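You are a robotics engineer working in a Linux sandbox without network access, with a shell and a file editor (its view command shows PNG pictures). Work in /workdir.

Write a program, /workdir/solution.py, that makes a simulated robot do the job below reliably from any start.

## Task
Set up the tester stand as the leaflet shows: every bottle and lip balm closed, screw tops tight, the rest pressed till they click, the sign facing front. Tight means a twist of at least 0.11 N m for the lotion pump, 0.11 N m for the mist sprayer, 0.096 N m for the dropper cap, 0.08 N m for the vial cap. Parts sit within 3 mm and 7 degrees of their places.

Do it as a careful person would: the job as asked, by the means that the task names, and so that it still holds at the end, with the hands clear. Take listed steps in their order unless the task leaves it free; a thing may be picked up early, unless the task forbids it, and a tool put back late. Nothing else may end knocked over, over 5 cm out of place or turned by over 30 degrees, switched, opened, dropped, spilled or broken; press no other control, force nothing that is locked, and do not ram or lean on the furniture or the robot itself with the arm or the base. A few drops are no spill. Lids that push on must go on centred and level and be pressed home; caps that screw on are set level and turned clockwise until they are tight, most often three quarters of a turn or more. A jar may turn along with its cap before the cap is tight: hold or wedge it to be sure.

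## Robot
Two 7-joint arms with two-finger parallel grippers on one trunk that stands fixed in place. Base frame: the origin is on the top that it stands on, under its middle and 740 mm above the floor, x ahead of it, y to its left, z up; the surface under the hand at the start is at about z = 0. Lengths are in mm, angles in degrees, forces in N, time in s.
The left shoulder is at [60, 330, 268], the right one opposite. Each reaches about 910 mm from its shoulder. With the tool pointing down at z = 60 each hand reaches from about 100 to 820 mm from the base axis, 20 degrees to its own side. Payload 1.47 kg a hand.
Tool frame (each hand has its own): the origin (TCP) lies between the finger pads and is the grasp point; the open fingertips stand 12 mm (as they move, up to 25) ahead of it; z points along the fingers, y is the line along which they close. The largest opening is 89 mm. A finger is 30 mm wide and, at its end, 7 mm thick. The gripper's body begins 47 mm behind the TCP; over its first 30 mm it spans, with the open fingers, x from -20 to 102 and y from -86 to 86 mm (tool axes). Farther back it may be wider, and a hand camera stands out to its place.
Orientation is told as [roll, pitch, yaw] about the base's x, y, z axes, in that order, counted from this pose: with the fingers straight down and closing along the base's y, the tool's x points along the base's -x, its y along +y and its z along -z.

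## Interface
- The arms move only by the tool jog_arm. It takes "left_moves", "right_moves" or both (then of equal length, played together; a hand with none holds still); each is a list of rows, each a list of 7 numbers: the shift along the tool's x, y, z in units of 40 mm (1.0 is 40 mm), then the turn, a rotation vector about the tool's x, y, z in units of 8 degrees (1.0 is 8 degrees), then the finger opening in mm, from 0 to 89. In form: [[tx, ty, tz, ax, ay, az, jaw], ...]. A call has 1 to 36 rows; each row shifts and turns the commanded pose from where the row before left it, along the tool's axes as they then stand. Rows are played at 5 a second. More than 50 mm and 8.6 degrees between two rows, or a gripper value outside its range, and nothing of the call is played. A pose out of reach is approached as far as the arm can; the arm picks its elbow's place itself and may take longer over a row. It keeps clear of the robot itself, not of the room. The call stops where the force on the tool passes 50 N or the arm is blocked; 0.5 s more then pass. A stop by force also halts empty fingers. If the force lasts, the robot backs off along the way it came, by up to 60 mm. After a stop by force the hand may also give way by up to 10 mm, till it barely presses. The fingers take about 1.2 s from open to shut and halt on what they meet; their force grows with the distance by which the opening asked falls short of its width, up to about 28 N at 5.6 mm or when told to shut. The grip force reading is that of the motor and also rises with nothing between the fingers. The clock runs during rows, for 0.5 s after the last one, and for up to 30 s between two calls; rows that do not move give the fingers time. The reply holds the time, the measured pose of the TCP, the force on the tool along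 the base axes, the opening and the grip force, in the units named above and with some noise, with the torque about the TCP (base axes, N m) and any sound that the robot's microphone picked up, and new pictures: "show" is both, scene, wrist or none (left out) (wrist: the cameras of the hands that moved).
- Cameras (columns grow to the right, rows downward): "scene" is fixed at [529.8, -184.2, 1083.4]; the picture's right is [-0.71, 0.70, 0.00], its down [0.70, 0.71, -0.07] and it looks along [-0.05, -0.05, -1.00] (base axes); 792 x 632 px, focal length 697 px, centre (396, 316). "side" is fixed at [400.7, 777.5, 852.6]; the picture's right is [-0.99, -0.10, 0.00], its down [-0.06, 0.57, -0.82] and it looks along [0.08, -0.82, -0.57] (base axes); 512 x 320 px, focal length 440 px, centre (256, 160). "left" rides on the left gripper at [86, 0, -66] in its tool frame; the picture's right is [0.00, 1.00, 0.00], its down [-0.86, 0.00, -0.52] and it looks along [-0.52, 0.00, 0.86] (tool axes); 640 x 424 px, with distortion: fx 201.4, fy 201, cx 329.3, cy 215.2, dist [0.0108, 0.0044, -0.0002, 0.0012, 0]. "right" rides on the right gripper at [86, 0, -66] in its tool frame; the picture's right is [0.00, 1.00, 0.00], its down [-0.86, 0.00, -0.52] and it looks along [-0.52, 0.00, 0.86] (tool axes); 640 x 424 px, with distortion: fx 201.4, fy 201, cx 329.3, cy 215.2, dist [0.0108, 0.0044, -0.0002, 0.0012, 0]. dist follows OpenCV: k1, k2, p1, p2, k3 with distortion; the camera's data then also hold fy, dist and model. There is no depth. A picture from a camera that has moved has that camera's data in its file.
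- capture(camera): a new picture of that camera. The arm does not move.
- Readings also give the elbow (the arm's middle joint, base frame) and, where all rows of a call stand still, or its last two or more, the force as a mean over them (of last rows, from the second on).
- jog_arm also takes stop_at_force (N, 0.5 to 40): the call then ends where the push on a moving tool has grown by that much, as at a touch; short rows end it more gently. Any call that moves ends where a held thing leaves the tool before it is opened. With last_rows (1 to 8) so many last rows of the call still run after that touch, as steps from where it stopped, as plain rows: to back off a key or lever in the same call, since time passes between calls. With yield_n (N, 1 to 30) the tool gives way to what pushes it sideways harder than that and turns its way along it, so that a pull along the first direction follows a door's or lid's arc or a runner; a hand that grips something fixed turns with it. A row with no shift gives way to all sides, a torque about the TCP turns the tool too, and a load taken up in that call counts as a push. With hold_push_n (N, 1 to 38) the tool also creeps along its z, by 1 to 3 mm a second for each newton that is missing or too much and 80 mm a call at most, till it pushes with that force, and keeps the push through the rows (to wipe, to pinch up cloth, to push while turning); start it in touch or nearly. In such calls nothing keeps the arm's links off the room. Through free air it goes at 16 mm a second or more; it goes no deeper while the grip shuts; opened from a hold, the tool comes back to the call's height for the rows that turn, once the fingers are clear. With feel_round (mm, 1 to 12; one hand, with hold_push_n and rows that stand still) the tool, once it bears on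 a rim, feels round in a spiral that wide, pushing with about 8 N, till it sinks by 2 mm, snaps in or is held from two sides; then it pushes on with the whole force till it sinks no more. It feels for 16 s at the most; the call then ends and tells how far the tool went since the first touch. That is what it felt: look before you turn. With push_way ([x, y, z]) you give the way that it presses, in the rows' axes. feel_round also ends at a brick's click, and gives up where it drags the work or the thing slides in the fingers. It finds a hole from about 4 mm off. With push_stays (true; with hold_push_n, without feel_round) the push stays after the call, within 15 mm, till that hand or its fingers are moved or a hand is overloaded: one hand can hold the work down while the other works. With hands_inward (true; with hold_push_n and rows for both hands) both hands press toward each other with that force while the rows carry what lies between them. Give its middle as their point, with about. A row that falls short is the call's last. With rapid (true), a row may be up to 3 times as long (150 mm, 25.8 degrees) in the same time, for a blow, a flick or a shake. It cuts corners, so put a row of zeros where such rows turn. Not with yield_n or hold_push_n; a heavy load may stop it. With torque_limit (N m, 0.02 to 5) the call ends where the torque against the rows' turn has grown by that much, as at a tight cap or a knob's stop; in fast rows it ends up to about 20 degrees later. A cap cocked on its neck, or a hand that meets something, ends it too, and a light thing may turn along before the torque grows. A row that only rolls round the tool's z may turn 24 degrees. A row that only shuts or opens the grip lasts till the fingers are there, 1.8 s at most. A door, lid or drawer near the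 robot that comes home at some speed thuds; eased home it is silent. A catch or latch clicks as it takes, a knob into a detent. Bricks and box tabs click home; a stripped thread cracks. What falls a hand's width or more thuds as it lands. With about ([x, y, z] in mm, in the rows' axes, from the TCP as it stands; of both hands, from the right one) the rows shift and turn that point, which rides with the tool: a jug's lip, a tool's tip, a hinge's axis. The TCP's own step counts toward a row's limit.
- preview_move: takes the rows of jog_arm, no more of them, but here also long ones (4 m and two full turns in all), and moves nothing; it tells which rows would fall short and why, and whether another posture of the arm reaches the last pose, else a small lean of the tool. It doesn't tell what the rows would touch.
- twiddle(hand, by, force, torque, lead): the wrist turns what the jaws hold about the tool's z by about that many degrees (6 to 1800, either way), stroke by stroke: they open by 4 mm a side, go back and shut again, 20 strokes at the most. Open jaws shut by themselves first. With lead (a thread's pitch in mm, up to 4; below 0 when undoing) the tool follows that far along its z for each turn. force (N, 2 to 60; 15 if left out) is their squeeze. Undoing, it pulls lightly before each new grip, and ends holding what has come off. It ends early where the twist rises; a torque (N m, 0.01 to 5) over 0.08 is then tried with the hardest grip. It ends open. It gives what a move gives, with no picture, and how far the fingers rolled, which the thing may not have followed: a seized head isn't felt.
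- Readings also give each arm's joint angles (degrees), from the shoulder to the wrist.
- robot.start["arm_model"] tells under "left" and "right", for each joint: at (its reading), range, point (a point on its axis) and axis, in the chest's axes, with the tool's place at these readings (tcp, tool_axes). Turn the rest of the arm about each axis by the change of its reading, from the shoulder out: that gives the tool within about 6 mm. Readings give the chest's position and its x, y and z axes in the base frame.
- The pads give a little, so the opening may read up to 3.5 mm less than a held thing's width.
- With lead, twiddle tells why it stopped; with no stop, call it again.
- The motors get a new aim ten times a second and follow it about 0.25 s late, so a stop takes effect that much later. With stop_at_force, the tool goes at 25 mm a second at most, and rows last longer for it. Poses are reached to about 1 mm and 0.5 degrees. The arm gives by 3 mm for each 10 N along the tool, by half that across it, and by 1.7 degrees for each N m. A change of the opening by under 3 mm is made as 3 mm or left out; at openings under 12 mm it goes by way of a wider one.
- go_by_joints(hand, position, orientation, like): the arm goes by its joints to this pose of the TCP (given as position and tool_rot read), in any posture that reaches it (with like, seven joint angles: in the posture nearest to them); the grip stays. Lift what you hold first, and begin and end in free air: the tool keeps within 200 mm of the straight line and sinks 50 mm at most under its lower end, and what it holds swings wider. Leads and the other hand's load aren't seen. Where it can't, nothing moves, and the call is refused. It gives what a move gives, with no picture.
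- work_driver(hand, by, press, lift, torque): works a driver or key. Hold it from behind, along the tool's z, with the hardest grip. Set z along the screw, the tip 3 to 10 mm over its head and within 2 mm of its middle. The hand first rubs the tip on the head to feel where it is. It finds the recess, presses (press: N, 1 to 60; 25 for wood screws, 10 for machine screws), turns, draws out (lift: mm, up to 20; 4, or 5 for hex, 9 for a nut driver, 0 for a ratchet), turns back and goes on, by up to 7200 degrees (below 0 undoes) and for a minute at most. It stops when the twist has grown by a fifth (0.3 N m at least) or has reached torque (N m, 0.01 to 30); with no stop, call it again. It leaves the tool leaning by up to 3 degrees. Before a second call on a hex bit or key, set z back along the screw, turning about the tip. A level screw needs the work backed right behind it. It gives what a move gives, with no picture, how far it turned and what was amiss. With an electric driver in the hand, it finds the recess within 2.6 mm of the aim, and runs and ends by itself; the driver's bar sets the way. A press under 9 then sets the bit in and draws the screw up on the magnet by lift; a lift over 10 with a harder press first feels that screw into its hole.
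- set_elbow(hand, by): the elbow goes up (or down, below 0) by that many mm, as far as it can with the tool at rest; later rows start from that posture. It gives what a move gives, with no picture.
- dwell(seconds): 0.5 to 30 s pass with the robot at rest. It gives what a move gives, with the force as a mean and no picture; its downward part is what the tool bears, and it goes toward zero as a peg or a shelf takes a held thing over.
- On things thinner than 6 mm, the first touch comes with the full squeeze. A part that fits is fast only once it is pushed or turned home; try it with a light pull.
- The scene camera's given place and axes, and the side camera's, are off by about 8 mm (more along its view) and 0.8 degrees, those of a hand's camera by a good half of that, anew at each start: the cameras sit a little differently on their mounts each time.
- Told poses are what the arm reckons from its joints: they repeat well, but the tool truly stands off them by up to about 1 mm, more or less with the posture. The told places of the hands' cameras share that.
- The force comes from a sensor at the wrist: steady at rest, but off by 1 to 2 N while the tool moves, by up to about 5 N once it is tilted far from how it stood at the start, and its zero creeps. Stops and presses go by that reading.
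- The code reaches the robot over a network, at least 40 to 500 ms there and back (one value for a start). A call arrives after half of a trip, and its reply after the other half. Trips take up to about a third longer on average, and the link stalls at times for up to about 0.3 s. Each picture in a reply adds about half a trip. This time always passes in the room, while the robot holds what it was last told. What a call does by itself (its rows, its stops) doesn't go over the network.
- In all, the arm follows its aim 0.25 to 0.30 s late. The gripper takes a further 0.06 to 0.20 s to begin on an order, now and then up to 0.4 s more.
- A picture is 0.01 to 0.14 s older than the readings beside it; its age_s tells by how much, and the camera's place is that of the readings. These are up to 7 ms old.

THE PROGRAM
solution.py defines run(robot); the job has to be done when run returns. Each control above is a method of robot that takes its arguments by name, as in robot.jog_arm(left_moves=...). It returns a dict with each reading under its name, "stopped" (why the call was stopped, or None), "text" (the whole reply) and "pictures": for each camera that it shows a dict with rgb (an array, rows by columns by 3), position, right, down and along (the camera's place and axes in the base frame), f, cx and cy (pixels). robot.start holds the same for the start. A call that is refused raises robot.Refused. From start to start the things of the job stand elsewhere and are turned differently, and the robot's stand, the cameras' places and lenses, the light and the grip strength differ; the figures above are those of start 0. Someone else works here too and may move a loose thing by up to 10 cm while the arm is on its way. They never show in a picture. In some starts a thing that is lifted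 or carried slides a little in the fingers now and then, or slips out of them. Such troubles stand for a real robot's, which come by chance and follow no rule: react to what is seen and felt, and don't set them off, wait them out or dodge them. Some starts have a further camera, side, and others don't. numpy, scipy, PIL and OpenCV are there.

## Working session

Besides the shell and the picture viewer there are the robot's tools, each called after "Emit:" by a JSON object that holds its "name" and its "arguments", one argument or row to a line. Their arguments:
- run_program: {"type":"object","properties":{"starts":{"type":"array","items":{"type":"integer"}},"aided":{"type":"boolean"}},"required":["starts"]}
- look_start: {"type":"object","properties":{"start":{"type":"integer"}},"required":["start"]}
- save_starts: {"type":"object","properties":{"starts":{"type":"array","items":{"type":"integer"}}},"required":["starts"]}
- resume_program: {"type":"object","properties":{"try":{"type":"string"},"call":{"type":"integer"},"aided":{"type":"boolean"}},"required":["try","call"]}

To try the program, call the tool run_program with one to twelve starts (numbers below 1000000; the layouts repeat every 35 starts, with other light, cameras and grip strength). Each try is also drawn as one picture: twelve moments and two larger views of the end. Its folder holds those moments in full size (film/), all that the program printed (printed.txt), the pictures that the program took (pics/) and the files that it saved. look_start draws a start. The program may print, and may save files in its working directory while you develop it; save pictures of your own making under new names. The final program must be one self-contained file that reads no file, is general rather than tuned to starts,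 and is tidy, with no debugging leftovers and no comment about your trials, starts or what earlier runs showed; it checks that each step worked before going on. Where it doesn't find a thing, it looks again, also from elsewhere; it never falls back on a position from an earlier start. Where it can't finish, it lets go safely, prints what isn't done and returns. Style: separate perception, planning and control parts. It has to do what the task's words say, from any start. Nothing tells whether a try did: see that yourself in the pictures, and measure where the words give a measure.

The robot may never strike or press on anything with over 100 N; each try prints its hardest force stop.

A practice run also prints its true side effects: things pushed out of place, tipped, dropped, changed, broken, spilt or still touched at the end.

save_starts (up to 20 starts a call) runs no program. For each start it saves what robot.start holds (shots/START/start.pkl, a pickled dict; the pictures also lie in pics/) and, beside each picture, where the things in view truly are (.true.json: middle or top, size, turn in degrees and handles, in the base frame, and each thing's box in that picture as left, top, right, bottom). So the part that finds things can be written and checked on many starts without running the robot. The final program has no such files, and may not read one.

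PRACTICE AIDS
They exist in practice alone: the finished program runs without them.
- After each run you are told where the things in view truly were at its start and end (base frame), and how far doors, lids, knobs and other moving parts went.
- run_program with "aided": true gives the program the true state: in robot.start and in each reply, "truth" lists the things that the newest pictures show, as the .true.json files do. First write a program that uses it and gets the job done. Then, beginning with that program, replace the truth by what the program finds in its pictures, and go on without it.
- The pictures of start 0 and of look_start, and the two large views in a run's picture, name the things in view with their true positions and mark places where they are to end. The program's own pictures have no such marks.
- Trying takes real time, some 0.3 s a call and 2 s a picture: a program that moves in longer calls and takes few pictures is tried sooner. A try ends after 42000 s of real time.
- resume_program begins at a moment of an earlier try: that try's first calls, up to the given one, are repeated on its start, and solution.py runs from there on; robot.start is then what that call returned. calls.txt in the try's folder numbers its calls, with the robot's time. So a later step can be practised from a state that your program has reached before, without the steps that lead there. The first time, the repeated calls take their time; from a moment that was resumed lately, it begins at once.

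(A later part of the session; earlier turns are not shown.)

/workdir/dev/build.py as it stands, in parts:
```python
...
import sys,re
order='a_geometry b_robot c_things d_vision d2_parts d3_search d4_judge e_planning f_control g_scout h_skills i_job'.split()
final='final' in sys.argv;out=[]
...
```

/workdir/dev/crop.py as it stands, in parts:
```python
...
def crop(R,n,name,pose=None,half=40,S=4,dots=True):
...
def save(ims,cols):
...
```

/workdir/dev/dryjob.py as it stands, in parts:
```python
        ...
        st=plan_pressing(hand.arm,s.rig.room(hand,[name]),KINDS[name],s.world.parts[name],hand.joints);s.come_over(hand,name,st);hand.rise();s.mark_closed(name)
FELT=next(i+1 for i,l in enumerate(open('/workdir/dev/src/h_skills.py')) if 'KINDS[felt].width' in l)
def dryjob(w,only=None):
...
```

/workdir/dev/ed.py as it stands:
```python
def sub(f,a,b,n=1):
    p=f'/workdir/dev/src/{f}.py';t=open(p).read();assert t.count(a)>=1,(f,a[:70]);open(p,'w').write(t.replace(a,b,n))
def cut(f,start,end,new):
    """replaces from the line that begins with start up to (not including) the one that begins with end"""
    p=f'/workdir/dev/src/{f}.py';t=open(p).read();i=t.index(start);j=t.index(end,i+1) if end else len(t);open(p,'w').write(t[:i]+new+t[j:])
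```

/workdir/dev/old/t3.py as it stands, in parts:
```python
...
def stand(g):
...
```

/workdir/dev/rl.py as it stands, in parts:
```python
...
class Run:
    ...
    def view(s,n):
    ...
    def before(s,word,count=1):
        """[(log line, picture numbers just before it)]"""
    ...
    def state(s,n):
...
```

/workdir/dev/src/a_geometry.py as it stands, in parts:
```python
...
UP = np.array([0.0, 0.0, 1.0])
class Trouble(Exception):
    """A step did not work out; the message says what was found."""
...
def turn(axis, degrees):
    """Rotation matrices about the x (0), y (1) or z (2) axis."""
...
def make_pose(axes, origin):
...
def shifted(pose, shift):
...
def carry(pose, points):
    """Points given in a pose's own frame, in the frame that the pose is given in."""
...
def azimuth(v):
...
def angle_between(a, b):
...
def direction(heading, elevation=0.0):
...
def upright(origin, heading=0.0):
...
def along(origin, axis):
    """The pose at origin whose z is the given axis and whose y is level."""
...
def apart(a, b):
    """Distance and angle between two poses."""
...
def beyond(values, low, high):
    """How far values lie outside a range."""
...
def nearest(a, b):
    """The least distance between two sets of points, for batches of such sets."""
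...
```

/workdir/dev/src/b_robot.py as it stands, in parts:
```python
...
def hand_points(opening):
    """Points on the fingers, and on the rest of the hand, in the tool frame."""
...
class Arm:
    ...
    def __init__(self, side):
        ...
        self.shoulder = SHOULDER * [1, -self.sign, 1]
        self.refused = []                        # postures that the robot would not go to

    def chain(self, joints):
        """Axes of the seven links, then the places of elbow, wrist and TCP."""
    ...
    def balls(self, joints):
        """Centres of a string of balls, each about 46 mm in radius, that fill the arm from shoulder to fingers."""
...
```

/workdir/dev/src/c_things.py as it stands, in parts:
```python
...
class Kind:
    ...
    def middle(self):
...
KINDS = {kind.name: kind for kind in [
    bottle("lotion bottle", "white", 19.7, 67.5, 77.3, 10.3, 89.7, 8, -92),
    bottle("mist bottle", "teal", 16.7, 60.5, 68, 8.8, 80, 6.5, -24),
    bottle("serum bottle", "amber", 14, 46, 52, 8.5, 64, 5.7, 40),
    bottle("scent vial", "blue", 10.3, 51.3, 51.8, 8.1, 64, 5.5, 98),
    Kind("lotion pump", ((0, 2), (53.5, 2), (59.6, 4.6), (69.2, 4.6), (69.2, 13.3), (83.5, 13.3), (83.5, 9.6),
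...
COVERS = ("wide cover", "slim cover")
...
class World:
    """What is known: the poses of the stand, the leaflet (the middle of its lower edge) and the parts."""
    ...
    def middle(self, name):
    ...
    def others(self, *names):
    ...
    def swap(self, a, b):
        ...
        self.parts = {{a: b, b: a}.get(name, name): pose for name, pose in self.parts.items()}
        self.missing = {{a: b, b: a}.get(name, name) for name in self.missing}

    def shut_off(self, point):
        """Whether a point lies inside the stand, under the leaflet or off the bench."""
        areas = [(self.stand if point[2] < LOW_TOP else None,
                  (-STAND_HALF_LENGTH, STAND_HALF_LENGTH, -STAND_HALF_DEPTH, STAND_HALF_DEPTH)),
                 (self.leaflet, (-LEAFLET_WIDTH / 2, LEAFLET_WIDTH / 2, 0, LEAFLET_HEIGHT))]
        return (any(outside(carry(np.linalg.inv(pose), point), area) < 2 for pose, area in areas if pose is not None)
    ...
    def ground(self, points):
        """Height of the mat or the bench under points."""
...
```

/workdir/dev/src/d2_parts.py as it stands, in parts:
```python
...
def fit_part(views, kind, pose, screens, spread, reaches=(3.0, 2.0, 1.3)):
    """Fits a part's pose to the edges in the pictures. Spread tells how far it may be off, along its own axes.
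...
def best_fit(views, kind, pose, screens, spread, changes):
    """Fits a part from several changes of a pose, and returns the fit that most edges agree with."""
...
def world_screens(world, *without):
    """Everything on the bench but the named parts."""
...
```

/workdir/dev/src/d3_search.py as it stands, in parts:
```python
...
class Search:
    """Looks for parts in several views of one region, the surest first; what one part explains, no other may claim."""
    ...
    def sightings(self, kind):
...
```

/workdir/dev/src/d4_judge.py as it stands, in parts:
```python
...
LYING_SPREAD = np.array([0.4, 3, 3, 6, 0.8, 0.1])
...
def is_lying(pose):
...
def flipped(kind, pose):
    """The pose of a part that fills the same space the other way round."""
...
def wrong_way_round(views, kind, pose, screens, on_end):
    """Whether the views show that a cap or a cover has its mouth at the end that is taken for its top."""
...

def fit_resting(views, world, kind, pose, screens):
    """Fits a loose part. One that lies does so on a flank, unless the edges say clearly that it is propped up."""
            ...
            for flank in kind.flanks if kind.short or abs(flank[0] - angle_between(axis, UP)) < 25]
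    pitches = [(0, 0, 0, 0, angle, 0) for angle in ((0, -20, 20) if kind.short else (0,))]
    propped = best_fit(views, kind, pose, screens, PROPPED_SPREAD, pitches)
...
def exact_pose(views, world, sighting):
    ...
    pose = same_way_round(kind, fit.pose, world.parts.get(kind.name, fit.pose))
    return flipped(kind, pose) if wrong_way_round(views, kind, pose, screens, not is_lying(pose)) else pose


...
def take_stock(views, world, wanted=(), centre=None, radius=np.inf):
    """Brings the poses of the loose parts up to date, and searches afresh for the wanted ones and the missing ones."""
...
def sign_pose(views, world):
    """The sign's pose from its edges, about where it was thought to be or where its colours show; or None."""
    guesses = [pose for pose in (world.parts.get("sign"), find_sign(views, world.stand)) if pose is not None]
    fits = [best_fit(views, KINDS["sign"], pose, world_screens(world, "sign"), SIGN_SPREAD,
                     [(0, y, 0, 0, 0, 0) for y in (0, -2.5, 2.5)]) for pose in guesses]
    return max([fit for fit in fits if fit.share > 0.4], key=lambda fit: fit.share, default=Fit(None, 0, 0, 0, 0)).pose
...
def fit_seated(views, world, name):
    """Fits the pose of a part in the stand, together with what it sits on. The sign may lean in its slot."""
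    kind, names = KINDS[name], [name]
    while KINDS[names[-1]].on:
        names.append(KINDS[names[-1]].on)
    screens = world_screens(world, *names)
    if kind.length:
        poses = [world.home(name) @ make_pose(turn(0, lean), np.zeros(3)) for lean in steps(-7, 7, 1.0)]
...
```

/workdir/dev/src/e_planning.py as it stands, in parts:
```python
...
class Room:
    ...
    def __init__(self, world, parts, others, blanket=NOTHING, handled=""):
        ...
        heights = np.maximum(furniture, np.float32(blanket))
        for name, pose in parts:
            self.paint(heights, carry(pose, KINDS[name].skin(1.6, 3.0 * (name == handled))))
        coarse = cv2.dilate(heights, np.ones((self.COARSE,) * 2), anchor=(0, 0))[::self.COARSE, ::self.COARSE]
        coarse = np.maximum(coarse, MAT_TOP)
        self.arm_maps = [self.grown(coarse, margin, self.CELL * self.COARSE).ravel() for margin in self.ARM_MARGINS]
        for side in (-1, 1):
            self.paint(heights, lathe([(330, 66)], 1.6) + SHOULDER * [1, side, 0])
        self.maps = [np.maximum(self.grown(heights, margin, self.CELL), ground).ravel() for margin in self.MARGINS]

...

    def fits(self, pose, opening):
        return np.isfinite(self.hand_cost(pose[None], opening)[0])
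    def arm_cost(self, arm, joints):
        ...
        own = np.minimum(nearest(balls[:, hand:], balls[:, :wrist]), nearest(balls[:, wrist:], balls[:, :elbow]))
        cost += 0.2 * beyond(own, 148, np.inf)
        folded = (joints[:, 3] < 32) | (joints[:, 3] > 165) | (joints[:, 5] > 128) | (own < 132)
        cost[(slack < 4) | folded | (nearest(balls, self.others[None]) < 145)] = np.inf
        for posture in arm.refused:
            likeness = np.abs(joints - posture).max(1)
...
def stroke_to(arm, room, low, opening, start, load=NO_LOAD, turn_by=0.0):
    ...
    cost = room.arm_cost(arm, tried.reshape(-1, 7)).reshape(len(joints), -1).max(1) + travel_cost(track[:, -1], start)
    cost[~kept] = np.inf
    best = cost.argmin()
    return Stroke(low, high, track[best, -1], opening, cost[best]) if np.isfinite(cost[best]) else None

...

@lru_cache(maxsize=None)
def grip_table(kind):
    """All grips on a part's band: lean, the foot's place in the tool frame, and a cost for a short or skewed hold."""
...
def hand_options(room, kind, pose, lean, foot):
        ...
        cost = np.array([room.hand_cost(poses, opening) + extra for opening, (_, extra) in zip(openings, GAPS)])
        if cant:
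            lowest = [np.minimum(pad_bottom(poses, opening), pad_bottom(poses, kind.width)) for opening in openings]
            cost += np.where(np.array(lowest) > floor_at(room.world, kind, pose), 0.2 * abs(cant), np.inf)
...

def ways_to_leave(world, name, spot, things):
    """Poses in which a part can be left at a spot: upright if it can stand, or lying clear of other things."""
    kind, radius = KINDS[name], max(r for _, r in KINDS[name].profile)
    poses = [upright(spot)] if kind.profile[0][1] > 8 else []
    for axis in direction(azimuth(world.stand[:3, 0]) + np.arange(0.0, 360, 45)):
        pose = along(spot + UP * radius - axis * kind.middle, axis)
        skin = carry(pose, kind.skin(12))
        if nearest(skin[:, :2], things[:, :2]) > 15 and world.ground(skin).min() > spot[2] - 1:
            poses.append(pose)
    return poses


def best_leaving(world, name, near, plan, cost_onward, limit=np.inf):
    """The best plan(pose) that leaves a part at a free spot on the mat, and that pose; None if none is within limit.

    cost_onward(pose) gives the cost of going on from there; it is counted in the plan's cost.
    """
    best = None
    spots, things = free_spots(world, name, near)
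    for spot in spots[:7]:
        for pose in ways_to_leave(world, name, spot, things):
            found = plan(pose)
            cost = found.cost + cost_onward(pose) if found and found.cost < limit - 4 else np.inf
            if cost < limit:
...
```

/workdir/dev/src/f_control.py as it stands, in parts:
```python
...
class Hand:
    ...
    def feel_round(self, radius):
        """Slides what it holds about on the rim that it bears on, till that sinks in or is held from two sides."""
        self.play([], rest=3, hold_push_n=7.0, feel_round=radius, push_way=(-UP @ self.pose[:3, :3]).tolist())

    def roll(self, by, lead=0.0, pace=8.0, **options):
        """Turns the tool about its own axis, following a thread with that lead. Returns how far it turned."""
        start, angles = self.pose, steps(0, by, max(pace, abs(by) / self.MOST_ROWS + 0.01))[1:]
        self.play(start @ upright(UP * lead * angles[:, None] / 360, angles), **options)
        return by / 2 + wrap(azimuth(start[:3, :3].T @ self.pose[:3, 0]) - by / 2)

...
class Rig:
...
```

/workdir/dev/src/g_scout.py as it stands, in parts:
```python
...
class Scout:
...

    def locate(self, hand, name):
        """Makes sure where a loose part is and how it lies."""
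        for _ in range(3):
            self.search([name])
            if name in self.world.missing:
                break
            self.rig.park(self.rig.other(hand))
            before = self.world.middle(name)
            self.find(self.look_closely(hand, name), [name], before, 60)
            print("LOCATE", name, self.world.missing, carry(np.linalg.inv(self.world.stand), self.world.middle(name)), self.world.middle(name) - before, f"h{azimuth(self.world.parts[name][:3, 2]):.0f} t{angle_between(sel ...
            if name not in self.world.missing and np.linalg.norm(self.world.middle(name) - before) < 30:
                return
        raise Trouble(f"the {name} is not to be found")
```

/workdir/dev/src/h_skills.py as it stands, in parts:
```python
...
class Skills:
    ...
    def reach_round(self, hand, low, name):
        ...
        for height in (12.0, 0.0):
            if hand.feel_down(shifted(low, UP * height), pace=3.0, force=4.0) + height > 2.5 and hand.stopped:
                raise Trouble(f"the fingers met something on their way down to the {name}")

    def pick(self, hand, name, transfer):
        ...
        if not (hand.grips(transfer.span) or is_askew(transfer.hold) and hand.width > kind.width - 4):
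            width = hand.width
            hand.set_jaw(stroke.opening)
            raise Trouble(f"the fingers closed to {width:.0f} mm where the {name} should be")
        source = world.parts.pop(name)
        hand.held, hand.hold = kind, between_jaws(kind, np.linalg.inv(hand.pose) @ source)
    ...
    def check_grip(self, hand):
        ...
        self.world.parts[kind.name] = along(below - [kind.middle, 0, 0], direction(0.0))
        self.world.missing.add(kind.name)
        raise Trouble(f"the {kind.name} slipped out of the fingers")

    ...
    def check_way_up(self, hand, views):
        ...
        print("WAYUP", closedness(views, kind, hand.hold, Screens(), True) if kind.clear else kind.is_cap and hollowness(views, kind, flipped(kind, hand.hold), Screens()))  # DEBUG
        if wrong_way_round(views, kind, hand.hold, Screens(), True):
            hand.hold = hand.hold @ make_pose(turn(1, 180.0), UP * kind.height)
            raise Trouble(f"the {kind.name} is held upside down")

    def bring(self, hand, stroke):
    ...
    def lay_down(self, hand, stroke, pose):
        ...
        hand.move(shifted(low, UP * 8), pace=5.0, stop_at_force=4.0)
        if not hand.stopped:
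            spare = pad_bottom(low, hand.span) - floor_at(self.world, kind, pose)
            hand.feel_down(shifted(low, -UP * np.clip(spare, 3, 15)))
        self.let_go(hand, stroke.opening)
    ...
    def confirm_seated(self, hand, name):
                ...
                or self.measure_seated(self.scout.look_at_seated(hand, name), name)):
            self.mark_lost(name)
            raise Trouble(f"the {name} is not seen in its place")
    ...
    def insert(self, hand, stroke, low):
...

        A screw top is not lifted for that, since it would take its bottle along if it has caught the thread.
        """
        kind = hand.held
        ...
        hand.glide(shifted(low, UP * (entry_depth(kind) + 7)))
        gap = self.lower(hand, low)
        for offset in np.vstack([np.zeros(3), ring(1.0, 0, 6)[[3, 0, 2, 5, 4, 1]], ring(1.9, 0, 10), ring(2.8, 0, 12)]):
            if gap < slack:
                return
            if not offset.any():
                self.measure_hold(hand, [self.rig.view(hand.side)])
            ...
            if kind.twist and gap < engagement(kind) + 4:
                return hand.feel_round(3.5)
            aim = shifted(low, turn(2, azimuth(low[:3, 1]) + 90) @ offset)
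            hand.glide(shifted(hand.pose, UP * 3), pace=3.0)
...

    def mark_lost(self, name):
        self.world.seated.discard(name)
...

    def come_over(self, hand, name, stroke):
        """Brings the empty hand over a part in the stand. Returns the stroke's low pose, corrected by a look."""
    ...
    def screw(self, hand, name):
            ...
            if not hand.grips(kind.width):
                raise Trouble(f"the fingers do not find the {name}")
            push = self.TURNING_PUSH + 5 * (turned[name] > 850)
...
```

```bash
cd /workdir/dev
cat > tcov.py <<'E'
from rl import *
import glob,sys
out=[]
for d in sorted(glob.glob('/workdir/runs/03[2-4]_start*')):
    run=d.split('/')[-1];R=Run(run)
    R.dir=d
    for name in COVERS:
        for line,ns in R.before('LOCATE '+name,3):
            w,h=R.state(ns[0]);k=KINDS[name]
            if name not in w.parts: continue
            m=w.middle(name)
            if w.ground(m)<w.stand[2,3]+4: continue
            views=[R.view(n) for n in ns]
            known=w.others(*[n for n in KINDS if n not in w.seated and n!='sign'])+w.others(name,'sign',*w.seated,*w.missing)
            res=[]
            for vs in (views,views[:1],views[1:2],views[2:]):
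                S=Search(vs,w,known,m,30);ss=S.sightings(k);s=max(ss,key=lambda s:s.score);res.append(s)
            f=fit_resting(views,w,k,res[0].pose,world_screens(w,name))
            print(run[2:],ns[-1],name[:4],'MISS' if repr(name) in line else 'ok  ','ly' if abs(res[0].axis[2])<.9 else 'st',*[f'{s.score/max(s.area,1):5.2f}' for s in res],f'fit{f.share:.2f}',carry(np.linalg.inv(w.stand),res[0].middle).round()[:2],flush=True)
E
timeout 560 python tcov.py > /tmp/tcov.txt 2>&1; cat /tmp/tcov.txt | cut -c1-100
```

```text
2_start0 513 wide ok   st  3.03  3.60  3.97  3.73 fit0.80 [184. -70.]
2_start0 598 slim ok   ly  3.86  4.60  5.18  5.36 fit0.85 [-200.   96.]
2_start10 539 wide ok   st  1.95  4.78  2.40  1.57 fit0.51 [259. -97.]
2_start10 582 slim ok   ly  2.03  3.55  2.16  1.87 fit0.59 [ 313. -142.]
2_start11 524 slim ok   ly  3.72  3.05  3.25  6.94 fit0.81 [300. 124.]
2_start12 552 wide ok   st  3.83  3.46  4.42  3.21 fit0.72 [ 338. -101.]
2_start12 597 slim ok   ly  2.93  3.71  5.17  5.26 fit0.68 [260. -50.]
2_start3 451 wide ok   st  5.33  6.05  5.04  4.80 fit0.93 [207.  82.]
2_start3 509 slim ok   ly  3.19  4.50  5.03  3.83 fit0.81 [351. -96.]
2_start3 544 slim ok   ly  4.24  5.28  4.65  4.72 fit0.87 [-200.   97.]
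2_start5 556 slim ok   ly  3.06  1.66  2.90  5.99 fit0.69 [ 311. -114.]
2_start5 594 slim ok   ly  4.31  5.16  5.01  5.13 fit0.77 [-200.   99.]
2_start6 474 wide ok   st  2.63  5.13  1.84  1.63 fit0.78 [ 222. -153.]
2_start6 517 slim ok   ly  2.90  3.70  4.03  3.20 fit0.80 [201. -34.]
2_start6 551 slim ok   ly  2.09  3.31  2.97  2.39 fit0.63 [-172. -136.]
2_start7 531 slim ok   ly  5.58  6.33  5.36  3.64 fit0.96 [211. 103.]
2_start7 567 slim ok   ly  2.34  2.77  4.11  3.24 fit0.78 [  96. -137.]
2_start7 601 slim ok   ly  3.18  6.93  4.00  3.77 fit0.88 [-205.   94.]
2_start9 538 slim ok   ly -2.05 -1.45 -1.90 -1.16 fit0.07 [343.  37.]
2_start9 546 slim ok   ly  1.97  6.31  2.28  1.75 fit0.54 [321. -46.]
2_start9 581 slim ok   ly  2.86  3.12  2.95  3.88 fit0.79 [-173. -138.]
3_start0 464 wide ok   st  3.32  3.97  4.15  2.27 fit0.78 [184. -70.]
3_start0 534 slim ok   ly  3.85  3.73  3.77  6.54 fit0.82 [213.   8.]
3_start0 572 slim ok   ly  4.35  6.09  3.82  6.26 fit0.79 [-201.   97.]
3_start10 526 wide ok   st  2.12  4.33  5.59  1.38 fit0.53 [300. -28.]
3_start10 591 slim ok   ly  2.52  1.71  3.77  4.27 fit0.51 [ 313. -141.]
3_start10 627 slim ok   ly  1.97  3.69  3.62  0.22 fit0.63 [-200.   98.]
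3_start14 504 slim ok   ly  2.67  4.03  3.43  3.10 fit0.87 [215. -10.]
3_start14 541 slim ok   ly  3.03  4.16  4.25  2.94 fit0.76 [-200.   98.]
3_start15 489 wide ok   st  4.12  5.13  6.18  5.19 fit0.76 [232.  34.]
3_start15 632 slim ok   ly  2.97  3.20  3.66  2.22 fit0.89 [316. -64.]
3_start15 663 slim ok   ly  2.07  4.58  2.86  2.91 fit0.77 [-172. -140.]
3_start16 560 slim ok   ly  3.96  3.73  5.30  5.56 fit0.89 [260. -92.]
3_start17 477 wide ok   st  3.85  4.05  4.33  3.65 fit0.85 [278. 137.]
3_start17 568 slim ok   st  1.83  2.33  0.86  3.00 fit0.61 [-156. -124.]
3_start17 598 slim ok   st  2.94  4.33  2.93  2.31 fit0.69 [-156. -122.]
3_start17 626 slim ok   ly  3.21  3.57  4.58  3.48 fit0.77 [-172. -135.]
3_start18 543 slim ok   ly  2.09  1.01  4.17  3.13 fit0.75 [195. -34.]
3_start19 606 slim ok   ly  2.48  4.31  4.76  2.28 fit0.80 [-201.   97.]
3_start20 565 wide ok   ly  3.65  4.61  6.37  3.63 fit0.62 [230.  11.]
3_start20 601 wide ok   ly  3.47  3.89  2.12  6.17 fit0.59 [-170. -142.]
3_start20 651 slim ok   ly  4.47  4.72  4.86  4.32 fit0.85 [205.  91.]
3_start20 686 slim ok   ly  2.64  4.05  2.89  4.27 fit0.48 [ -27. -132.]
3_start21 469 wide ok   st  4.55  5.37  3.51  3.47 fit0.97 [171. 121.]
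3_start21 560 slim ok   ly  2.64  2.75  4.53  3.36 fit0.65 [-168. -138.]
4_start22 440 wide ok   st  4.19  5.41  4.23  2.16 fit0.85 [301.  47.]
4_start22 488 slim ok   ly  5.17  3.84  3.18  5.93 fit0.90 [358. 106.]
4_start23 543 slim ok   ly  1.35  3.23  2.52  1.34 fit0.56 [301. -67.]
4_start24 511 wide ok   st  2.66  4.48  3.41  1.89 fit0.71 [259. -68.]
4_start25 515 wide ok   st  5.53  5.47  5.42  5.91 fit0.94 [312. 116.]
4_start25 562 slim MISS ly -2.60  1.38 -2.74 -2.47 fit0.00 [266. -11.]
4_start25 577 slim ok   ly  5.28  5.60  5.88  6.27 fit0.82 [259.  41.]
4_start25 602 slim ok   ly  5.89  7.45  7.14  5.59 fit0.93 [230. -64.]
4_start26 505 wide ok   st  4.21  6.24  3.18  3.41 fit0.71 [269. -84.]
4_start27 522 slim ok   ly  2.72  3.61  4.18  4.39 fit0.77 [ 318. -122.]
4_start28 435 wide ok   st  2.99  5.39  2.02  2.60 fit0.80 [ 236. -125.]
4_start28 507 slim ok   ly  1.96  2.42  3.59  2.43 fit0.73 [257. -47.]
4_start29 564 wide MISS ly -0.10  1.00  0.34  0.10 fit0.41 [-171. -136.]
4_start29 645 wide MISS ly  0.31  0.61  1.35 -0.26 fit0.57 [-170. -132.]
4_start29 702 wide MISS ly -0.38  0.14  0.54  1.67 fit0.54 [-71. 126.]
4_start29 760 wide MISS ly -1.03  7.78 145.93  0.00 fit0.53 [-70. 125.]
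4_start29 794 wide MISS ly -1.39  0.14 -1.45  0.28 fit0.47 [344. 136.]
4_start29 823 wide MISS ly -0.61  0.16  0.13  0.03 fit0.36 [185. 128.]
4_start29 840 wide MISS st -0.39 -0.24  0.03  0.04 fit0.46 [189.  92.]
4_start29 898 wide MISS ly -0.53  0.42  0.35  3.61 fit0.54 [-73. 127.]
4_start29 912 wide MISS ly -1.45  0.66  2.12 31.73 fit0.47 [-69. 126.]
4_start29 971 wide MISS ly -0.91  0.84  2.06  1.99 fit0.53 [-72. 129.]
4_start29 987 wide ok   ly 12.51 127.98  0.21  3.32 fit0.48 [ 37. 113.]
4_start29 994 wide MISS ly  0.23  0.35  0.33  0.33 fit0.49 [103. 127.]
4_start29 1052 wide MISS st  1.80  7.57  0.44 469.58 fit0.49 [-48. 119.]
4_start29 1085 wide MISS ly  0.42  1.12  0.96  0.32 fit0.65 [-170. -131.]
4_start29 1174 wide MISS st -1.11 -0.77  0.28 -0.73 fit0.42 [348. 130.]
4_start29 1201 wide MISS ly  0.23  0.84  0.95  0.40 fit0.32 [173.  63.]
4_start30 489 wide ok   st  4.78  3.66  5.71  6.11 fit0.79 [198. 126.]
4_start30 581 slim ok   ly  2.51  2.08  2.64  4.60 fit0.84 [228. -21.]
4_start32 451 wide ok   st  2.72  5.02  3.99  3.67 fit0.69 [217. -89.]
4_start32 521 slim ok   ly  1.93  2.81  3.31  1.54 fit0.53 [215.   7.]
```

```bash
cd /workdir/dev; rm -rf old/src_034; cp -r src old/src_034; cat > e1.py <<'E'
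from ed import *
# ---- things
sub('c_things','''@lru_cache(maxsize=None)
def stack(''','''def beneath(name):
    """A part and all that it sits on, from the top down."""
    return [name, *beneath(KINDS[name].on)] if name else []


@lru_cache(maxsize=None)
def stack(''')
sub('c_things','''thought to be

    def home''','''thought to be
    felt: set = field(default_factory=set)       # the caps and covers of which touch has told which end is open

    def home''')
sub('c_things','''        self.missing = {{a: b, b: a}.get(name, name) for name in self.missing}
''','''        self.missing = {{a: b, b: a}.get(name, name) for name in self.missing}

    def mark_lost(self, name):
        for names in (self.seated, self.closed, self.felt):
            names.discard(name)
        self.missing.add(name)
''')
sub('b_robot','''would not go to
''','''would not go to
        self.in_vain = []                        # tool poses at which a grip has failed
''')
# ---- judge
sub('d4_judge','''def fit_resting(views''','''def across_mat_edge(world, kind, middle, heading):
    """The poses, with its middle over a point, in which a part lies with one end on the mat and one on the bench."""
    ends = world.ground(middle + np.outer([-kind.middle - 3, kind.height - kind.middle + 3], direction(heading)))
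    pitches = np.degrees(np.arcsin((ends[1] - ends[0]) / (kind.height * np.array([1.1, 0.7]))))
    poses = [along(middle - axis * kind.middle, axis) for axis in direction(heading, pitches) if ends[0] != ends[1]]
    return [shifted(pose, UP * (ends.min() - carry(pose, kind.skin(3))[:, 2].min())) for pose in poses]


def fit_resting(views''')
sub('d4_judge','''    pitches = [(0, 0, 0, 0, angle, 0)''','''    fits += [best_fit(views, kind, bridging, screens, LYING_SPREAD + [0.4, 0, 0, 0, 2, 0], slides[:3])
             for bridging in across_mat_edge(world, kind, middle, azimuth(axis))]
    pitches = [(0, 0, 0, 0, angle, 0)''')
sub('d4_judge','''    return flipped(kind, pose) if wrong_way_round(views, kind, pose, screens, not is_lying(pose)) else pose
''','''    wrong = kind.name not in world.felt and wrong_way_round(views, kind, pose, screens, not is_lying(pose))
    return flipped(kind, pose) if wrong else pose
''')
sub('d4_judge','''    kind, names = KINDS[name], [name]
    while KINDS[names[-1]].on:
        names.append(KINDS[names[-1]].on)
    screens = world_screens(world, *names)
''','''    kind, screens = KINDS[name], world_screens(world, *beneath(name))
''')
# ---- planning
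sub('e_planning','''        for name, pose in parts:
            self.paint(heights, carry(pose, KINDS[name].skin(1.6, 3.0 * (name == handled))))
''','''        for name, pose in parts:
            if name not in beneath(handled):
                self.paint(heights, carry(pose, KINDS[name].skin(1.6)))
        self.beside = self.grown(heights, self.MARGINS[0], self.CELL).ravel()
        for name, pose in parts:
            if name in beneath(handled):
                self.paint(heights, carry(pose, KINDS[name].skin(1.6, 3.0 * (name == handled))))
''')
sub('e_planning','''    def fits(self, pose, opening):''','''    def closes(self, poses, width):
        """For each pose, whether the fingers can close to that width without catching anything but the handled part."""
        return self.kept(carry(poses.astype(np.float32), np.vstack(hand_points(round(width)))), [self.beside]) > 0

    def fits(self, pose, opening):''')
sub('e_planning','''        if cant:
            lowest =''','''        free = np.flatnonzero(np.isfinite(cost).any(0))
        cost[:, free[~room.closes(poses[free], kind.width)]] = np.inf
        if cant:
            lowest =''')
sub('e_planning','''        cost += 0.2 * beyond(own, 148, np.inf)
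''','''        cost += 0.2 * beyond(own, 148, np.inf)
        from_pillar = balls[:, -2] - arm.shoulder
        cost += 0.6 * beyond(np.linalg.norm(np.maximum(from_pillar, [-np.inf, -np.inf, 0]), axis=1), 160, np.inf)
''')
sub('e_planning','''    cost[~kept] = np.inf
    best = cost.argmin()
''','''    cost += sum(10.0 for pose in arm.in_vain if max(apart(pose, low)) < 25) + np.where(kept, 0, np.inf)
    best = cost.argmin()
''')
cut('e_planning','def ways_to_leave','def best_leaving','''def ways_to_leave(world, name, spot, things):
    """How a part can be left at a spot: pairs of the pose in which it is let go and that in which it then rests.

    It is left upright if it can stand, or lying clear of other things. A cap that stands upside down is too small to be
    turned onto its side in one grip; it is let go at a slant from which it sinks there.
    """
    kind, radius = KINDS[name], max(r for _, r in KINDS[name].profile)
    ways = [(upright(spot),) * 2] if kind.profile[0][1] > 8 else []
    slant = 25.0 * (kind.height < 20 and name in world.parts and world.parts[name][2, 2] < -0.95)
    for axis in direction(azimuth(world.stand[:3, 0]) + np.arange(0.0, 360, 45)):
        pose = along(spot + UP * radius - axis * kind.middle, axis)
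        skin, slanted = carry(pose, kind.skin(12)), along(pose[:3, 3], direction(azimuth(axis), -slant))
        if nearest(skin[:, :2], things[:, :2]) > 15 and world.ground(skin).min() > spot[2] - 1:
            ways.append((shifted(slanted, UP * kind.height * np.sin(np.radians(slant))), pose))
    return ways


''')
sub('e_planning','''        for pose in ways_to_leave(world, name, spot, things):
            found = plan(pose)
            cost = found.cost + cost_onward(pose) if''','''        for pose, resting in ways_to_leave(world, name, spot, things):
            found = plan(pose)
            cost = found.cost + cost_onward(resting) if''')
# ---- scout
cut('g_scout','    def locate(self',None,'''    def locate(self, hand, name):
        """Makes sure where a loose part is and how it lies. If it is seen nowhere else, it is sought where it was.

        There single views count too, since a part that rocks or rolls is in a different place in each.
        """
        world = self.world
        known, was = world.parts.get(name), world.middle(name) if name in world.parts else np.full(3, np.inf)
        for looks_left in range(3, -1, -1):
            if looks_left:
                self.search([name])
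            elif name in world.missing and known is not None:
                world.parts[name] = known
            if name not in world.parts or looks_left and name in world.missing:
                continue
            self.rig.park(self.rig.other(hand))
            before, views = world.middle(name), self.look_closely(hand, name)
            self.find(views, [name], before, 60)
            for view in views[::-1]:
                if name in world.missing and np.linalg.norm(before - was) < 30:
                    self.find([view], [name], before, 20)
            print("LOCATE", name, self.world.missing, carry(np.linalg.inv(self.world.stand), self.world.middle(name)), self.world.middle(name) - before, f"h{azimuth(self.world.parts[name][:3, 2]):.0f} t{angle_between(self.world.parts[name][:3, 2], UP):.0f}")  # DEBUG
            if name not in world.missing and np.linalg.norm(world.middle(name) - before) < 30:
                return
        raise Trouble(f"the {name} is not to be found")
''')
# ---- skills
sub('h_skills','''            if hand.feel_down(shifted(low, UP * height), pace=3.0, force=4.0) + height > 2.5 and hand.stopped:
                raise Trouble(f"the fingers met something on their way down to the {name}")
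''','''            short = hand.feel_down(shifted(low, UP * height), pace=3.0, force=4.0)
            if short + height > 2.5 and hand.stopped or short > 4:
                hand.arm.in_vain.append(low)
                raise Trouble(f"the fingers did not get down to the {name} ({hand.stopped or 'the arm fell short'})")
''')
sub('h_skills','''            width = hand.width
            hand.set_jaw(stroke.opening)
''','''            width = hand.width
            hand.set_jaw(stroke.opening)
            hand.arm.in_vain.append(low)
''')
sub('h_skills','''        self.world.missing.add(kind.name)
        raise Trouble(f"the {kind.name} slipped''','''        self.world.mark_lost(kind.name)
        raise Trouble(f"the {kind.name} slipped''')
sub('h_skills','''        if wrong_way_round(views, kind, hand.hold, Screens(), True):
            hand.hold = hand.hold @ make_pose(turn(1, 180.0), UP * kind.height)
            raise Trouble(f"the {kind.name} is held upside down")
''','''        if kind.name not in self.world.felt and wrong_way_round(views, kind, hand.hold, Screens(), True):
            self.upside_down(hand)

    def upside_down(self, hand):
        hand.hold = hand.hold @ make_pose(turn(1, 180.0), UP * hand.held.height)
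        raise Trouble(f"the {hand.held.name} is held upside down")
''')
sub('h_skills','''        A screw top is not lifted for that, since it would take its bottle along if it has caught the thread.
        """''','''        A screw top is not lifted for that, since it would take its bottle along if it has caught the thread. A roomy
        cap or cover that does not begin to go down is upside down.
        """''')
sub('h_skills','''        gap = self.lower(hand, low)
        for offset in''','''        gap = self.lower(hand, low)
        if (kind.clear or kind.is_cap and kind.twist) and gap > entry_depth(kind) - 2.5:
            self.world.felt.add(kind.name)
            self.upside_down(hand)
        for offset in''')
sub('h_skills','''                return hand.feel_round(3.5)
''','''                gap, slack = gap - hand.feel_round(3.5), 7.5
                break
''')
sub('f_control','''that it bears on, till that sinks in or is held from two sides."""
        self.play([], rest=3, hold_push_n=7.0, feel_round=radius, push_way=(-UP @ self.pose[:3, :3]).tolist())
''','''that it bears on, till that sinks in or is held from two sides.

        Returns how far it sank.
        """
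        before = self.height
        self.play([], rest=3, hold_push_n=7.0, feel_round=radius, push_way=(-UP @ self.pose[:3, :3]).tolist())
        return before - self.height
''')
cut('h_skills','    def mark_lost','    def come_over','')
import re
p='/workdir/dev/src/h_skills.py';t=open(p).read();open(p,'w').write(t.replace('self.mark_lost(','self.world.mark_lost('))
sub('h_skills','''                raise Trouble(f"the fingers do not find the {name}")''','''                if hand.width < kind.width - 3:
                    world.mark_lost(name)
                raise Trouble(f"the fingers do not find the {name}")''')
sub('h_skills','''        if not hand.stopped:
            self.world.mark_lost(name)
            raise Trouble(f"the fingertips''','''        if not hand.stopped or first < -2.5:
            world.mark_lost(name)
            raise Trouble(f"the fingertips''')
E
python e1.py; cat dryjob.py dryreal.py; cat harness.py | sed -n 1,140p; cat build.py
```

```text
"""Development only: python dryjob.py seed layouts... plans whole jobs on made-up headings."""
from harness import *
from i_job import *
from dry import Fake
import collections
NAMES={'header sign':'sign','wide clear cover':'wide cover','slim clear cover':'slim cover'}
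def layout(i,seed):
    rng=np.random.default_rng(1000*seed+i);T=json.load(open(f'/workdir/shots/{i}/pics/000_scene.true.json'))['things']
    for c in('left','right','side'):
        f=f'/workdir/shots/{i}/pics/000_{c}.true.json'
        if os.path.exists(f): T+=[t for t in json.load(open(f))['things'] if all(np.linalg.norm(np.array(t['centre'])-u['centre'])>8 for u in T)]
    st=upright([480.4,-296.9,0] if i in(1,14,25,31) else [515.5,-332,0],135);w=World(st,st@upright([30,231,0],-2.5));tubes=[f'{c} tube' for c in COLOURS];rng.shuffle(tubes)
    w.parts['sign']=st@upright([0,119.5,8]);inv=np.linalg.inv(st)
    def clear(n,pose,gap):
        sk=carry(pose,KINDS[n].skin(5));loc=carry(inv,sk)
        if (outside(loc,(-130,130,-75,75))<gap).any() or any((np.hypot(loc[:,0]-x,loc[:,1]-y)<r+gap).any() for x,y,r,*_ in POSTS): return False
        return all(nearest(sk[:,:2],carry(p,KINDS[m].skin(5))[:,:2])>gap for m,p in w.parts.items())
    later=[]
    for t in T:
        n=NAMES.get(t['name'],t['name']);n=tubes.pop() if n=='lip balm tube' and tubes else n
        if n not in KINDS or n=='sign': continue
        k=KINDS[n];c=np.array(t['centre'],float)
        if t['tilt']<10: w.parts[n]=upright([c[0],c[1],c[2]-k.height/2])
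        elif t['tilt']>170: w.parts[n]=along(c+UP*k.height/2,-UP)
        else: later.append((n,c,t['tilt']))
    for n,c,tilt in later:
        for j in range(60):
            a=direction(rng.uniform(0,360),90-tilt);pose=along(c-a*KINDS[n].height/2,a)
            if clear(n,pose,8-j/6): break
        w.parts[n]=pose
    for n in KINDS:
        while n not in w.parts:
            k=KINDS[n];u=np.array([rng.uniform(164,400) if k.on else rng.uniform(-340,100),rng.uniform(-160,175 if k.on else 100),0]);p=carry(st,u);p[2]=w.ground(p)
            a=direction(rng.uniform(0,360));pose=upright(p) if k.stands and n not in('vial cap','slim cover') else along(p+UP*k.width/2-a*k.middle,a)
            if abs(outside(u,MAT))>12 and clear(n,pose,10): w.parts[n]=pose
    return w
class DrySkills(Skills):
    def tip_in(s,hand,low): hand.glide(low)
    def sight(s,*a): pass
    def measure_seated(s,*a): return True
    def measure_hold(s,*a): pass
    def in_hand(s,*a): pass
    def check_grip(s,*a): pass
    def check_way_up(s,*a): pass
    def measure_stand(s,*a): pass
    def insert(s,hand,stroke,low): hand.move(low)
    def lay_down(s,hand,stroke,pose):
        n=hand.held.name;Skills.lay_down(s,hand,stroke,pose);s.world.parts[n]=pose
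    def screw(s,hand,name):
        st,arc=plan_turning(hand.arm,s.rig.room(hand,handled=name),KINDS[name],s.world.parts[name],hand.joints);s.come_over(hand,name,st);hand.rise();s.mark_closed(name);print('ARC',name,arc,round(st.cost,1))
    def press(s,hand,name):
        st=plan_pressing(hand.arm,s.rig.room(hand,[name]),KINDS[name],s.world.parts[name],hand.joints);s.come_over(hand,name,st);hand.rise();s.mark_closed(name)
FELT=next(i+1 for i,l in enumerate(open('/workdir/dev/src/h_skills.py')) if 'KINDS[felt].width' in l)
def dryjob(w,only=None):
    robot=Fake({'left':np.array([51.1,-4.4,4.1,99.1,.4,85.3,-124.9]),'right':np.array([-72.5,-22.3,44.2,121.2,15.8,75.7,145.5])})
    Hand.grips=lambda s,k:(s.robot.w.__setitem__(s.side,k),s.reading.__setitem__(s.side+'_grip_width',k),s.held or not any(k==KINDS[c].width for c in COVERS) or sys._getframe(1).f_lineno!=FELT)[2]
    job=Job(robot);job.rig.world=w;job.skills=DrySkills(job.rig,job.scout);job.rig.view=lambda c:None;job.scout.find=lambda *a:None;job.TRIES=2
    job.rig.park(job.rig.left)
    if not only:
        for n in list(w.parts):
            if room_to_roll(w,n)<job.ROLL: job.secure(n)
    for n in KINDS:
        if only and n not in only and n not in w.closed:
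            if list(KINDS).index(n)<max(map(list(KINDS).index,only)): w.parts[n]=w.home(n);w.seated.add(n);w.closed.add(n)
            continue
        job.do_step(n)
    return job
if __name__=='__main__':
    import io,contextlib
    for i in sys.argv[2:]:
        w=layout(int(i),int(sys.argv[1]));t=time.process_time();buf=io.StringIO();p0=dict(w.parts)
        with contextlib.redirect_stdout(buf): job=dryjob(w)
        L=buf.getvalue().split('\n');open(f'/tmp/dry{i}.txt','w').write(buf.getvalue())
        plans=collections.Counter(re.match(r'PLAN (\D+) ',l).group(1) for l in L if l.startswith('PLAN'))
        dear=[re.match(r'PLAN (\D+ [\d.]+)',l).group(1) for l in L if l.startswith('PLAN') and float(re.match(r'PLAN \D+ ([\d.]+)',l).group(1))>20]
        print(i,f'{time.process_time()-t:.0f}s','undone',[n for n in KINDS if n not in w.closed],'staged',[n for n,c in plans.items() if c>1],'dear',dear,dict(collections.Counter(l[:70 if l[0]!="!" else 3] for l in L if l.startswith(('Trouble','!!!','A view','Putting')))),[l for l in L if l.startswith('ARC') and ' 180 ' not in l],flush=True)
from dryjob import *
import io,contextlib
for i in sys.argv[1:]:
    w=World(**pickle.load(open(f'worlds/{i}.pkl','rb')));t=time.process_time();buf=io.StringIO()
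    with contextlib.redirect_stdout(buf): job=dryjob(w)
    L=buf.getvalue().split('\n')
    print(i,f'{time.process_time()-t:.0f}s',[n for n in KINDS if n not in w.closed],[l[:60] for l in L if l.startswith(('Trouble','!!!','A view','Putting'))],[' '.join(l.split()[1:6]) for l in L if l.startswith('PLAN') and float(re.match(r'PLAN \D+ ([\d.]+)',l)[1])>16],flush=True)
"""Development only: logs every robot call and keeps the pictures."""
import sys,time,pickle,re,os,json,numpy as np
sys.path.insert(0,'/workdir/dev/src')
np.set_printoptions(precision=1,suppress=True,linewidth=220)
def f(v,n=1): return '['+','.join(f'{x:.{n}f}' for x in v)+']'
class Logged:
    def __init__(s,robot,quiet=True):
        s._r=robot;s.job=None;s.start=robot.start;s.Refused=robot.Refused;s.n=0;s.t0=time.time();s.last=robot.start
        s.out=open('out.txt','w',buffering=1);s.pk=open('pics.pkl','wb');s.real=sys.stdout
        if quiet: sys.stdout=s.out
        pickle.dump(('start',{k:v for k,v in robot.start.items() if k!='pictures'}),s.pk)
        for c,p in robot.start.get('pictures',{}).items(): s.keep(c,p)
    def keep(s,c,p):
        pickle.dump(('pic',s.n,c,{k:v for k,v in p.items() if k!='rgb'},{k:v for k,v in s.last.items() if k.startswith(('left_','right_','truth'))}),s.pk);s.pk.flush()
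    def __getattr__(s,name):
        fn=getattr(s._r,name)
        def call(**kw):
            s.n+=1
            try: r=fn(**kw)
            except s._r.Refused as e:
                print(f'#{s.n} {name} REFUSED',e,str(kw)[:400],file=s.out);raise
            if 'left_position' in r: s.last=r
            if 'truth' in r: s.last=dict(s.last,truth=r['truth'])
            for c,p in (r.get('pictures') or {}).items(): s.keep(c,p)
            if s.job and name in('capture','go_by_joints'):
                j=s.job;w=j.rig.world
                pickle.dump(('state',s.n,dict(world=w and dict(vars(w)),hands={h.side:dict(lens=h.lens,held=h.held and h.held.name,hold=h.hold,jaw=h.jaw,rise_to=h.rise_to) for h in j.rig.hands})),s.pk)
            if name=='capture': print(f'#{s.n} pic {kw["camera"]}',file=s.out);return r
            if name=='preview_move': return r
            hs=[kw['hand']] if 'hand' in kw else [h for h in('left','right') if h+'_moves' in kw] or ['right']
            o={k:v for k,v in kw.items() if k not in('hand','left_moves','right_moves','position','orientation','like')}
            for h in hs:
                ex=[l for l in r['text'].split('\n') if l.strip() and not l.startswith(('t:','left_','right_','chest')) and 'joints allow a turn' not in l and not l.startswith(('hardest press','stops so far'))]
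                ex=' | '.join(ex);ex=ex.replace('the force on the tool changed by as much as was asked','touch');ex=re.sub(r"; the commanded pose[^|]*","",ex);ex=re.sub(r"stopped in row (\d+) \(\w+ hand\):",r"STOP\1",ex)
                rows=kw.get(h+'_moves');dq=f" dq{np.abs(np.array(kw['like'])-r[h+'_joint angles']).max():.0f} q{f(r[h+'_joint angles'],0)}" if 'like' in kw else ''
                print(f"#{s.n} {r['t']:.0f}s {h[0].upper()} {'jog%d'%len(rows) if rows else name[:7]}{dq} {o or ''} p{f(r[h+'_position'])} r{f(r[h+'_tool_rot'],0)} F{f(r[h+'_contact_force'])} M{f(r[h+'_moment'],3)} w{r[h+'_grip_width']} g{r[h+'_grip_force']:.0f} {ex}",file=s.out)
            return r
        return call
def load(run):
    """pictures of a run: list of dicts with rgb, n, name, reading"""
    import cv2,glob
    d=sorted(glob.glob(f'/workdir/runs/{run}*'))[0] if not run.startswith('/') else run
    out=[];fh=open(d+'/pics.pkl','rb');files=sorted(glob.glob(d+'/pics/*.png'),key=lambda x:int(x.split('/')[-1].split('_')[0]))
    by={}
    for x in files: by.setdefault(x.split('_')[-1][:-4],[]).append(x)
    while True:
        try: e=pickle.load(fh)
        except EOFError: break
        if e[0]=='pic':
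            _,n,c,p,r=e;p.update(n=n,name=c,reading=r,file=by[c].pop(0));p['rgb']=cv2.imread(p['file'])[:,:,::-1].copy();out.append(p)
    return out

def restore(job,G):
    """with dev/resume.txt = 'RUN CALL' and a start time > 0: takes up that run's state"""
    if not os.path.exists('/workdir/dev/resume.txt') or job.rig.robot.start['t']<1: return
    import glob
    run,call=open('/workdir/dev/resume.txt').read().split();fh=open(sorted(glob.glob(f'/workdir/runs/{run}*'))[0]+'/pics.pkl','rb');st=None
    while True:
        try: e=pickle.load(fh)
        except EOFError: break
        if e[0]=='state' and e[1]<=int(call): st=e[2]
    job.rig.world=G['World'](**st['world']);job.scout.survey=lambda:None;job.rig.parked.add('left')
    for h in job.rig.hands:
        d=st['hands'][h.side];h.lens[:]=d['lens'];h.held=G['KINDS'].get(d['held']);h.hold=d['hold'];h.jaw=d['jaw'];h.rise_to=d['rise_to']
"""python build.py [final]: concatenates src into /workdir/solution.py (with logging and DEBUG lines unless final)."""
import sys,re
order='a_geometry b_robot c_things d_vision d2_parts d3_search d4_judge e_planning f_control g_scout h_skills i_job'.split()
final='final' in sys.argv;out=[]
for n in order:
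    t=open(f'/workdir/dev/src/{n}.py').read()
    t=re.sub(r'^from \w+ import \*\n','',t,flags=re.M)
    if final: t=''.join(l for l in t.splitlines(True) if not l.rstrip().endswith('# DEBUG'))
    out.append(t.rstrip('\n'))
s='\n\n\n'.join(out)+'\n'
if not final:
    s+='''

_run = run
def run(robot):
    import sys, traceback, time
    sys.path.insert(0, "/workdir/dev")
    import harness
    r = harness.Logged(robot)
    init = Job.__init__
    def hooked(self, robot):
        init(self, robot); r.job = self
        harness.restore(self, globals())
    Job.__init__ = hooked
    try:
        _run(r)
    except Exception:
        traceback.print_exc(file=r.out)
    print("CPU", round(time.process_time()), "WALL", round(time.time() - r.t0), "calls", r.n)
    sys.stdout = r.real
    print("".join(l for l in open("out.txt") if l.startswith(("Trouble", "Not done", "The stand", "Giving", "CPU", "Traceback", "Putting", "A view")))[-700:])
'''
open('/workdir/solution.py','w').write(s);print(len(s.splitlines()),'lines')
x=[a for a in sys.argv[1:] if a.endswith('.py')]
if x: open('/workdir/solution.py','a').write('\n'+open(x[0]).read()+'\nJob.carry_out=experiment\n')
```

```bash
cd /workdir/dev; cat > mkhard.py <<'E'
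from rl import *
import sys
run,n,out=sys.argv[1],int(sys.argv[2]),sys.argv[3]
w,h=Run(run).state(n);pickle.dump(dict(vars(w)),open(f'worlds/{out}.pkl','wb'))
E
python mkhard.py 034_start23 905 h23_cap; python mkhard.py 034_start26 1207 h26_cap; python mkhard.py 034_start26 582 h26_slim
cat > thard.py <<'E'
from dryjob import *
import io,contextlib
ALL=(('h23_cap','green cap'),('h26_cap','green cap'),('h26_slim','slim cover'),('hard0_b','dropper cap'),('hard10_b','dropper cap'),('hard0_loti','lotion pump'),('hard0_drop','dropper cap'),('hard3_roll','roller insert'),('hard5_drop','dropper cap'))
for f,name in [a for a in ALL if not sys.argv[1:] or a[0] in sys.argv[1:]]:
    w=World(**pickle.load(open(f'worlds/{f}.pkl','rb')));t=time.process_time();buf=io.StringIO();w.missing=set()
    with contextlib.redirect_stdout(buf): job=dryjob(w,[name])
    print(f,f'{time.process_time()-t:.0f}s',name in w.closed,[l[:100] for l in buf.getvalue().split('\n') if l.startswith(('Trouble','!!!','PLAN'))],flush=True)
E
timeout 560 python thard.py
```

```text
h23_cap 17s True ['PLAN purple cap 13.6 right span17 [-18.3   0.   31.7] (-305, 30, 35, 3.2) (5, 30, 35, 0.4)', 'PLAN green cap 21.4 right span17 [-2.7  0.  15. ] (-245, 55, 35, 0.9) (-45, -10, 35, 1.4)', 'PLAN green cap 18.2 right span17 [-9.5 -0.  19.7] (-225, -20, 29, 3.2) (-225, 5, 35, 1.3)', 'PLAN green cap 12.7 right span17 [-18.5  -0.   21.3] (-225, -5, 35, 2.3) (-245, 85, 35, 5.9)']
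h26_cap 1s True ['PLAN green cap 8.2 right span17 [ 2.5 -0.  31.2] (-95, -15, 35, 2.4) (-35, -15, 35, 1.1)']
h26_slim 24s True ['PLAN slim cover 14.4 right span27 [ 10.5 -13.4  18.8] (-71, -40, 45, 4.6) (-45, -40, 45, 0.6)', 'PLAN slim cover 5.6 right span22 [-21.    0.   17.5] (-135, 0, 40, 0.9) (-245, 90, 40, 2.5)']
hard0_b 21s True ['PLAN dropper cap 22.6 right span6 [13.5 -0.  21.7] (-81, -5, 18, 9.8) (-45, -5, 24, 0.8)', 'PLAN dropper cap 5.5 right span23 [-59.  -0.  25.] (-225, -5, 41, 0.5) (-245, 85, 41, 2.1)']
hard10_b 10s False ['Trouble: no way is found to bring the dropper cap to its place.', 'Trouble: no way is found to bring the dropper cap to its place.']
hard0_loti 5s True ['PLAN lotion pump 21.6 right span27 [-53.    0.   57.2] (-65, -29, 35, 9.0) (0, -30, 45, 0.5)', 'PLAN lotion pump 5.5 right span27 [-83.1   0.   33.7] (0, -10, 45, 0.6) (-225, 80, 45, 2.0)']
hard0_drop 15s True ['PLAN dropper cap 14.2 right span6 [-16.3  -0.   17.3] (-258, 10, 24, 4.6) (-225, 10, 24, 0.3)', 'PLAN dropper cap 8.4 right span23 [-59.2   0.   17.4] (-225, 0, 35, 1.7) (-245, 90, 41, 3.9)']
hard3_roll 32s True ['PLAN roller insert 22.7 right span21 [12.  10.5 20.5] (-3, -10, 39, 11.2) (0, -10, 39, 1.4)', 'PLAN roller insert 7.5 right span15 [-23.2   0.   20.5] (-270, 0, 33, 0.8) (-225, 90, 33, 1.8)']
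hard5_drop 17s True ['PLAN dropper cap 25.4 right span23 [-38.9  -0.   11.5] (-29, 10, 31, 13.3) (-225, 10, 41, 1.6)', 'PLAN dropper cap 5.6 right span23 [-59.   0.  25.] (-225, -5, 41, 0.5) (-245, 85, 41, 2.2)']
```

```bash
cd /workdir/dev; cat > t29.py <<'E'
from crop import *
R=Run('034_start29')
w,h=R.state(1258);name='vial cap';k=KINDS[name]
views=[R.view(n) for n in (1258,1260,1262)]
take_stock(views,w,[name],w.middle(name),60)
p=w.parts[name];print(w.missing,w.middle(name),p[:3,2],fit_part(views,k,p,world_screens(w,name),LYING_SPREAD).share)
ims=[crop(R,n,name,p,half=40,S=4.5) for n in (1258,1260,1262,1267,1269)]
w,h=R.state(560);name='wide cover';k=KINDS[name]
views=[R.view(n) for n in (560,562,564)];b=w.middle(name)
take_stock(views,w,[name],b,60)
for v in views[::-1]:
    if name in w.missing: take_stock([v],w,[name],b,20);print(v.n,w.missing,w.middle(name),w.parts[name][:3,2])
ims+=[crop(R,n,name,w.parts[name],half=40,S=4.5) for n in (560,562,564)]
save(ims,4)
E
python t29.py
```

```text
{'wide cover'} [323.3   3.6  14.4] [-0.2  0.9 -0.4] 0.5709969788519638
564 {'wide cover', 'vial cap'} [ 734.5 -354.5   20.5] [-0.7  0.7  0. ]
562 {'wide cover', 'vial cap'} [ 734.5 -354.5   20.5] [-0.7  0.7  0. ]
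560 {'vial cap'} [ 729.1 -363.5   20.2] [ 0.8 -0.6 -0. ]
```

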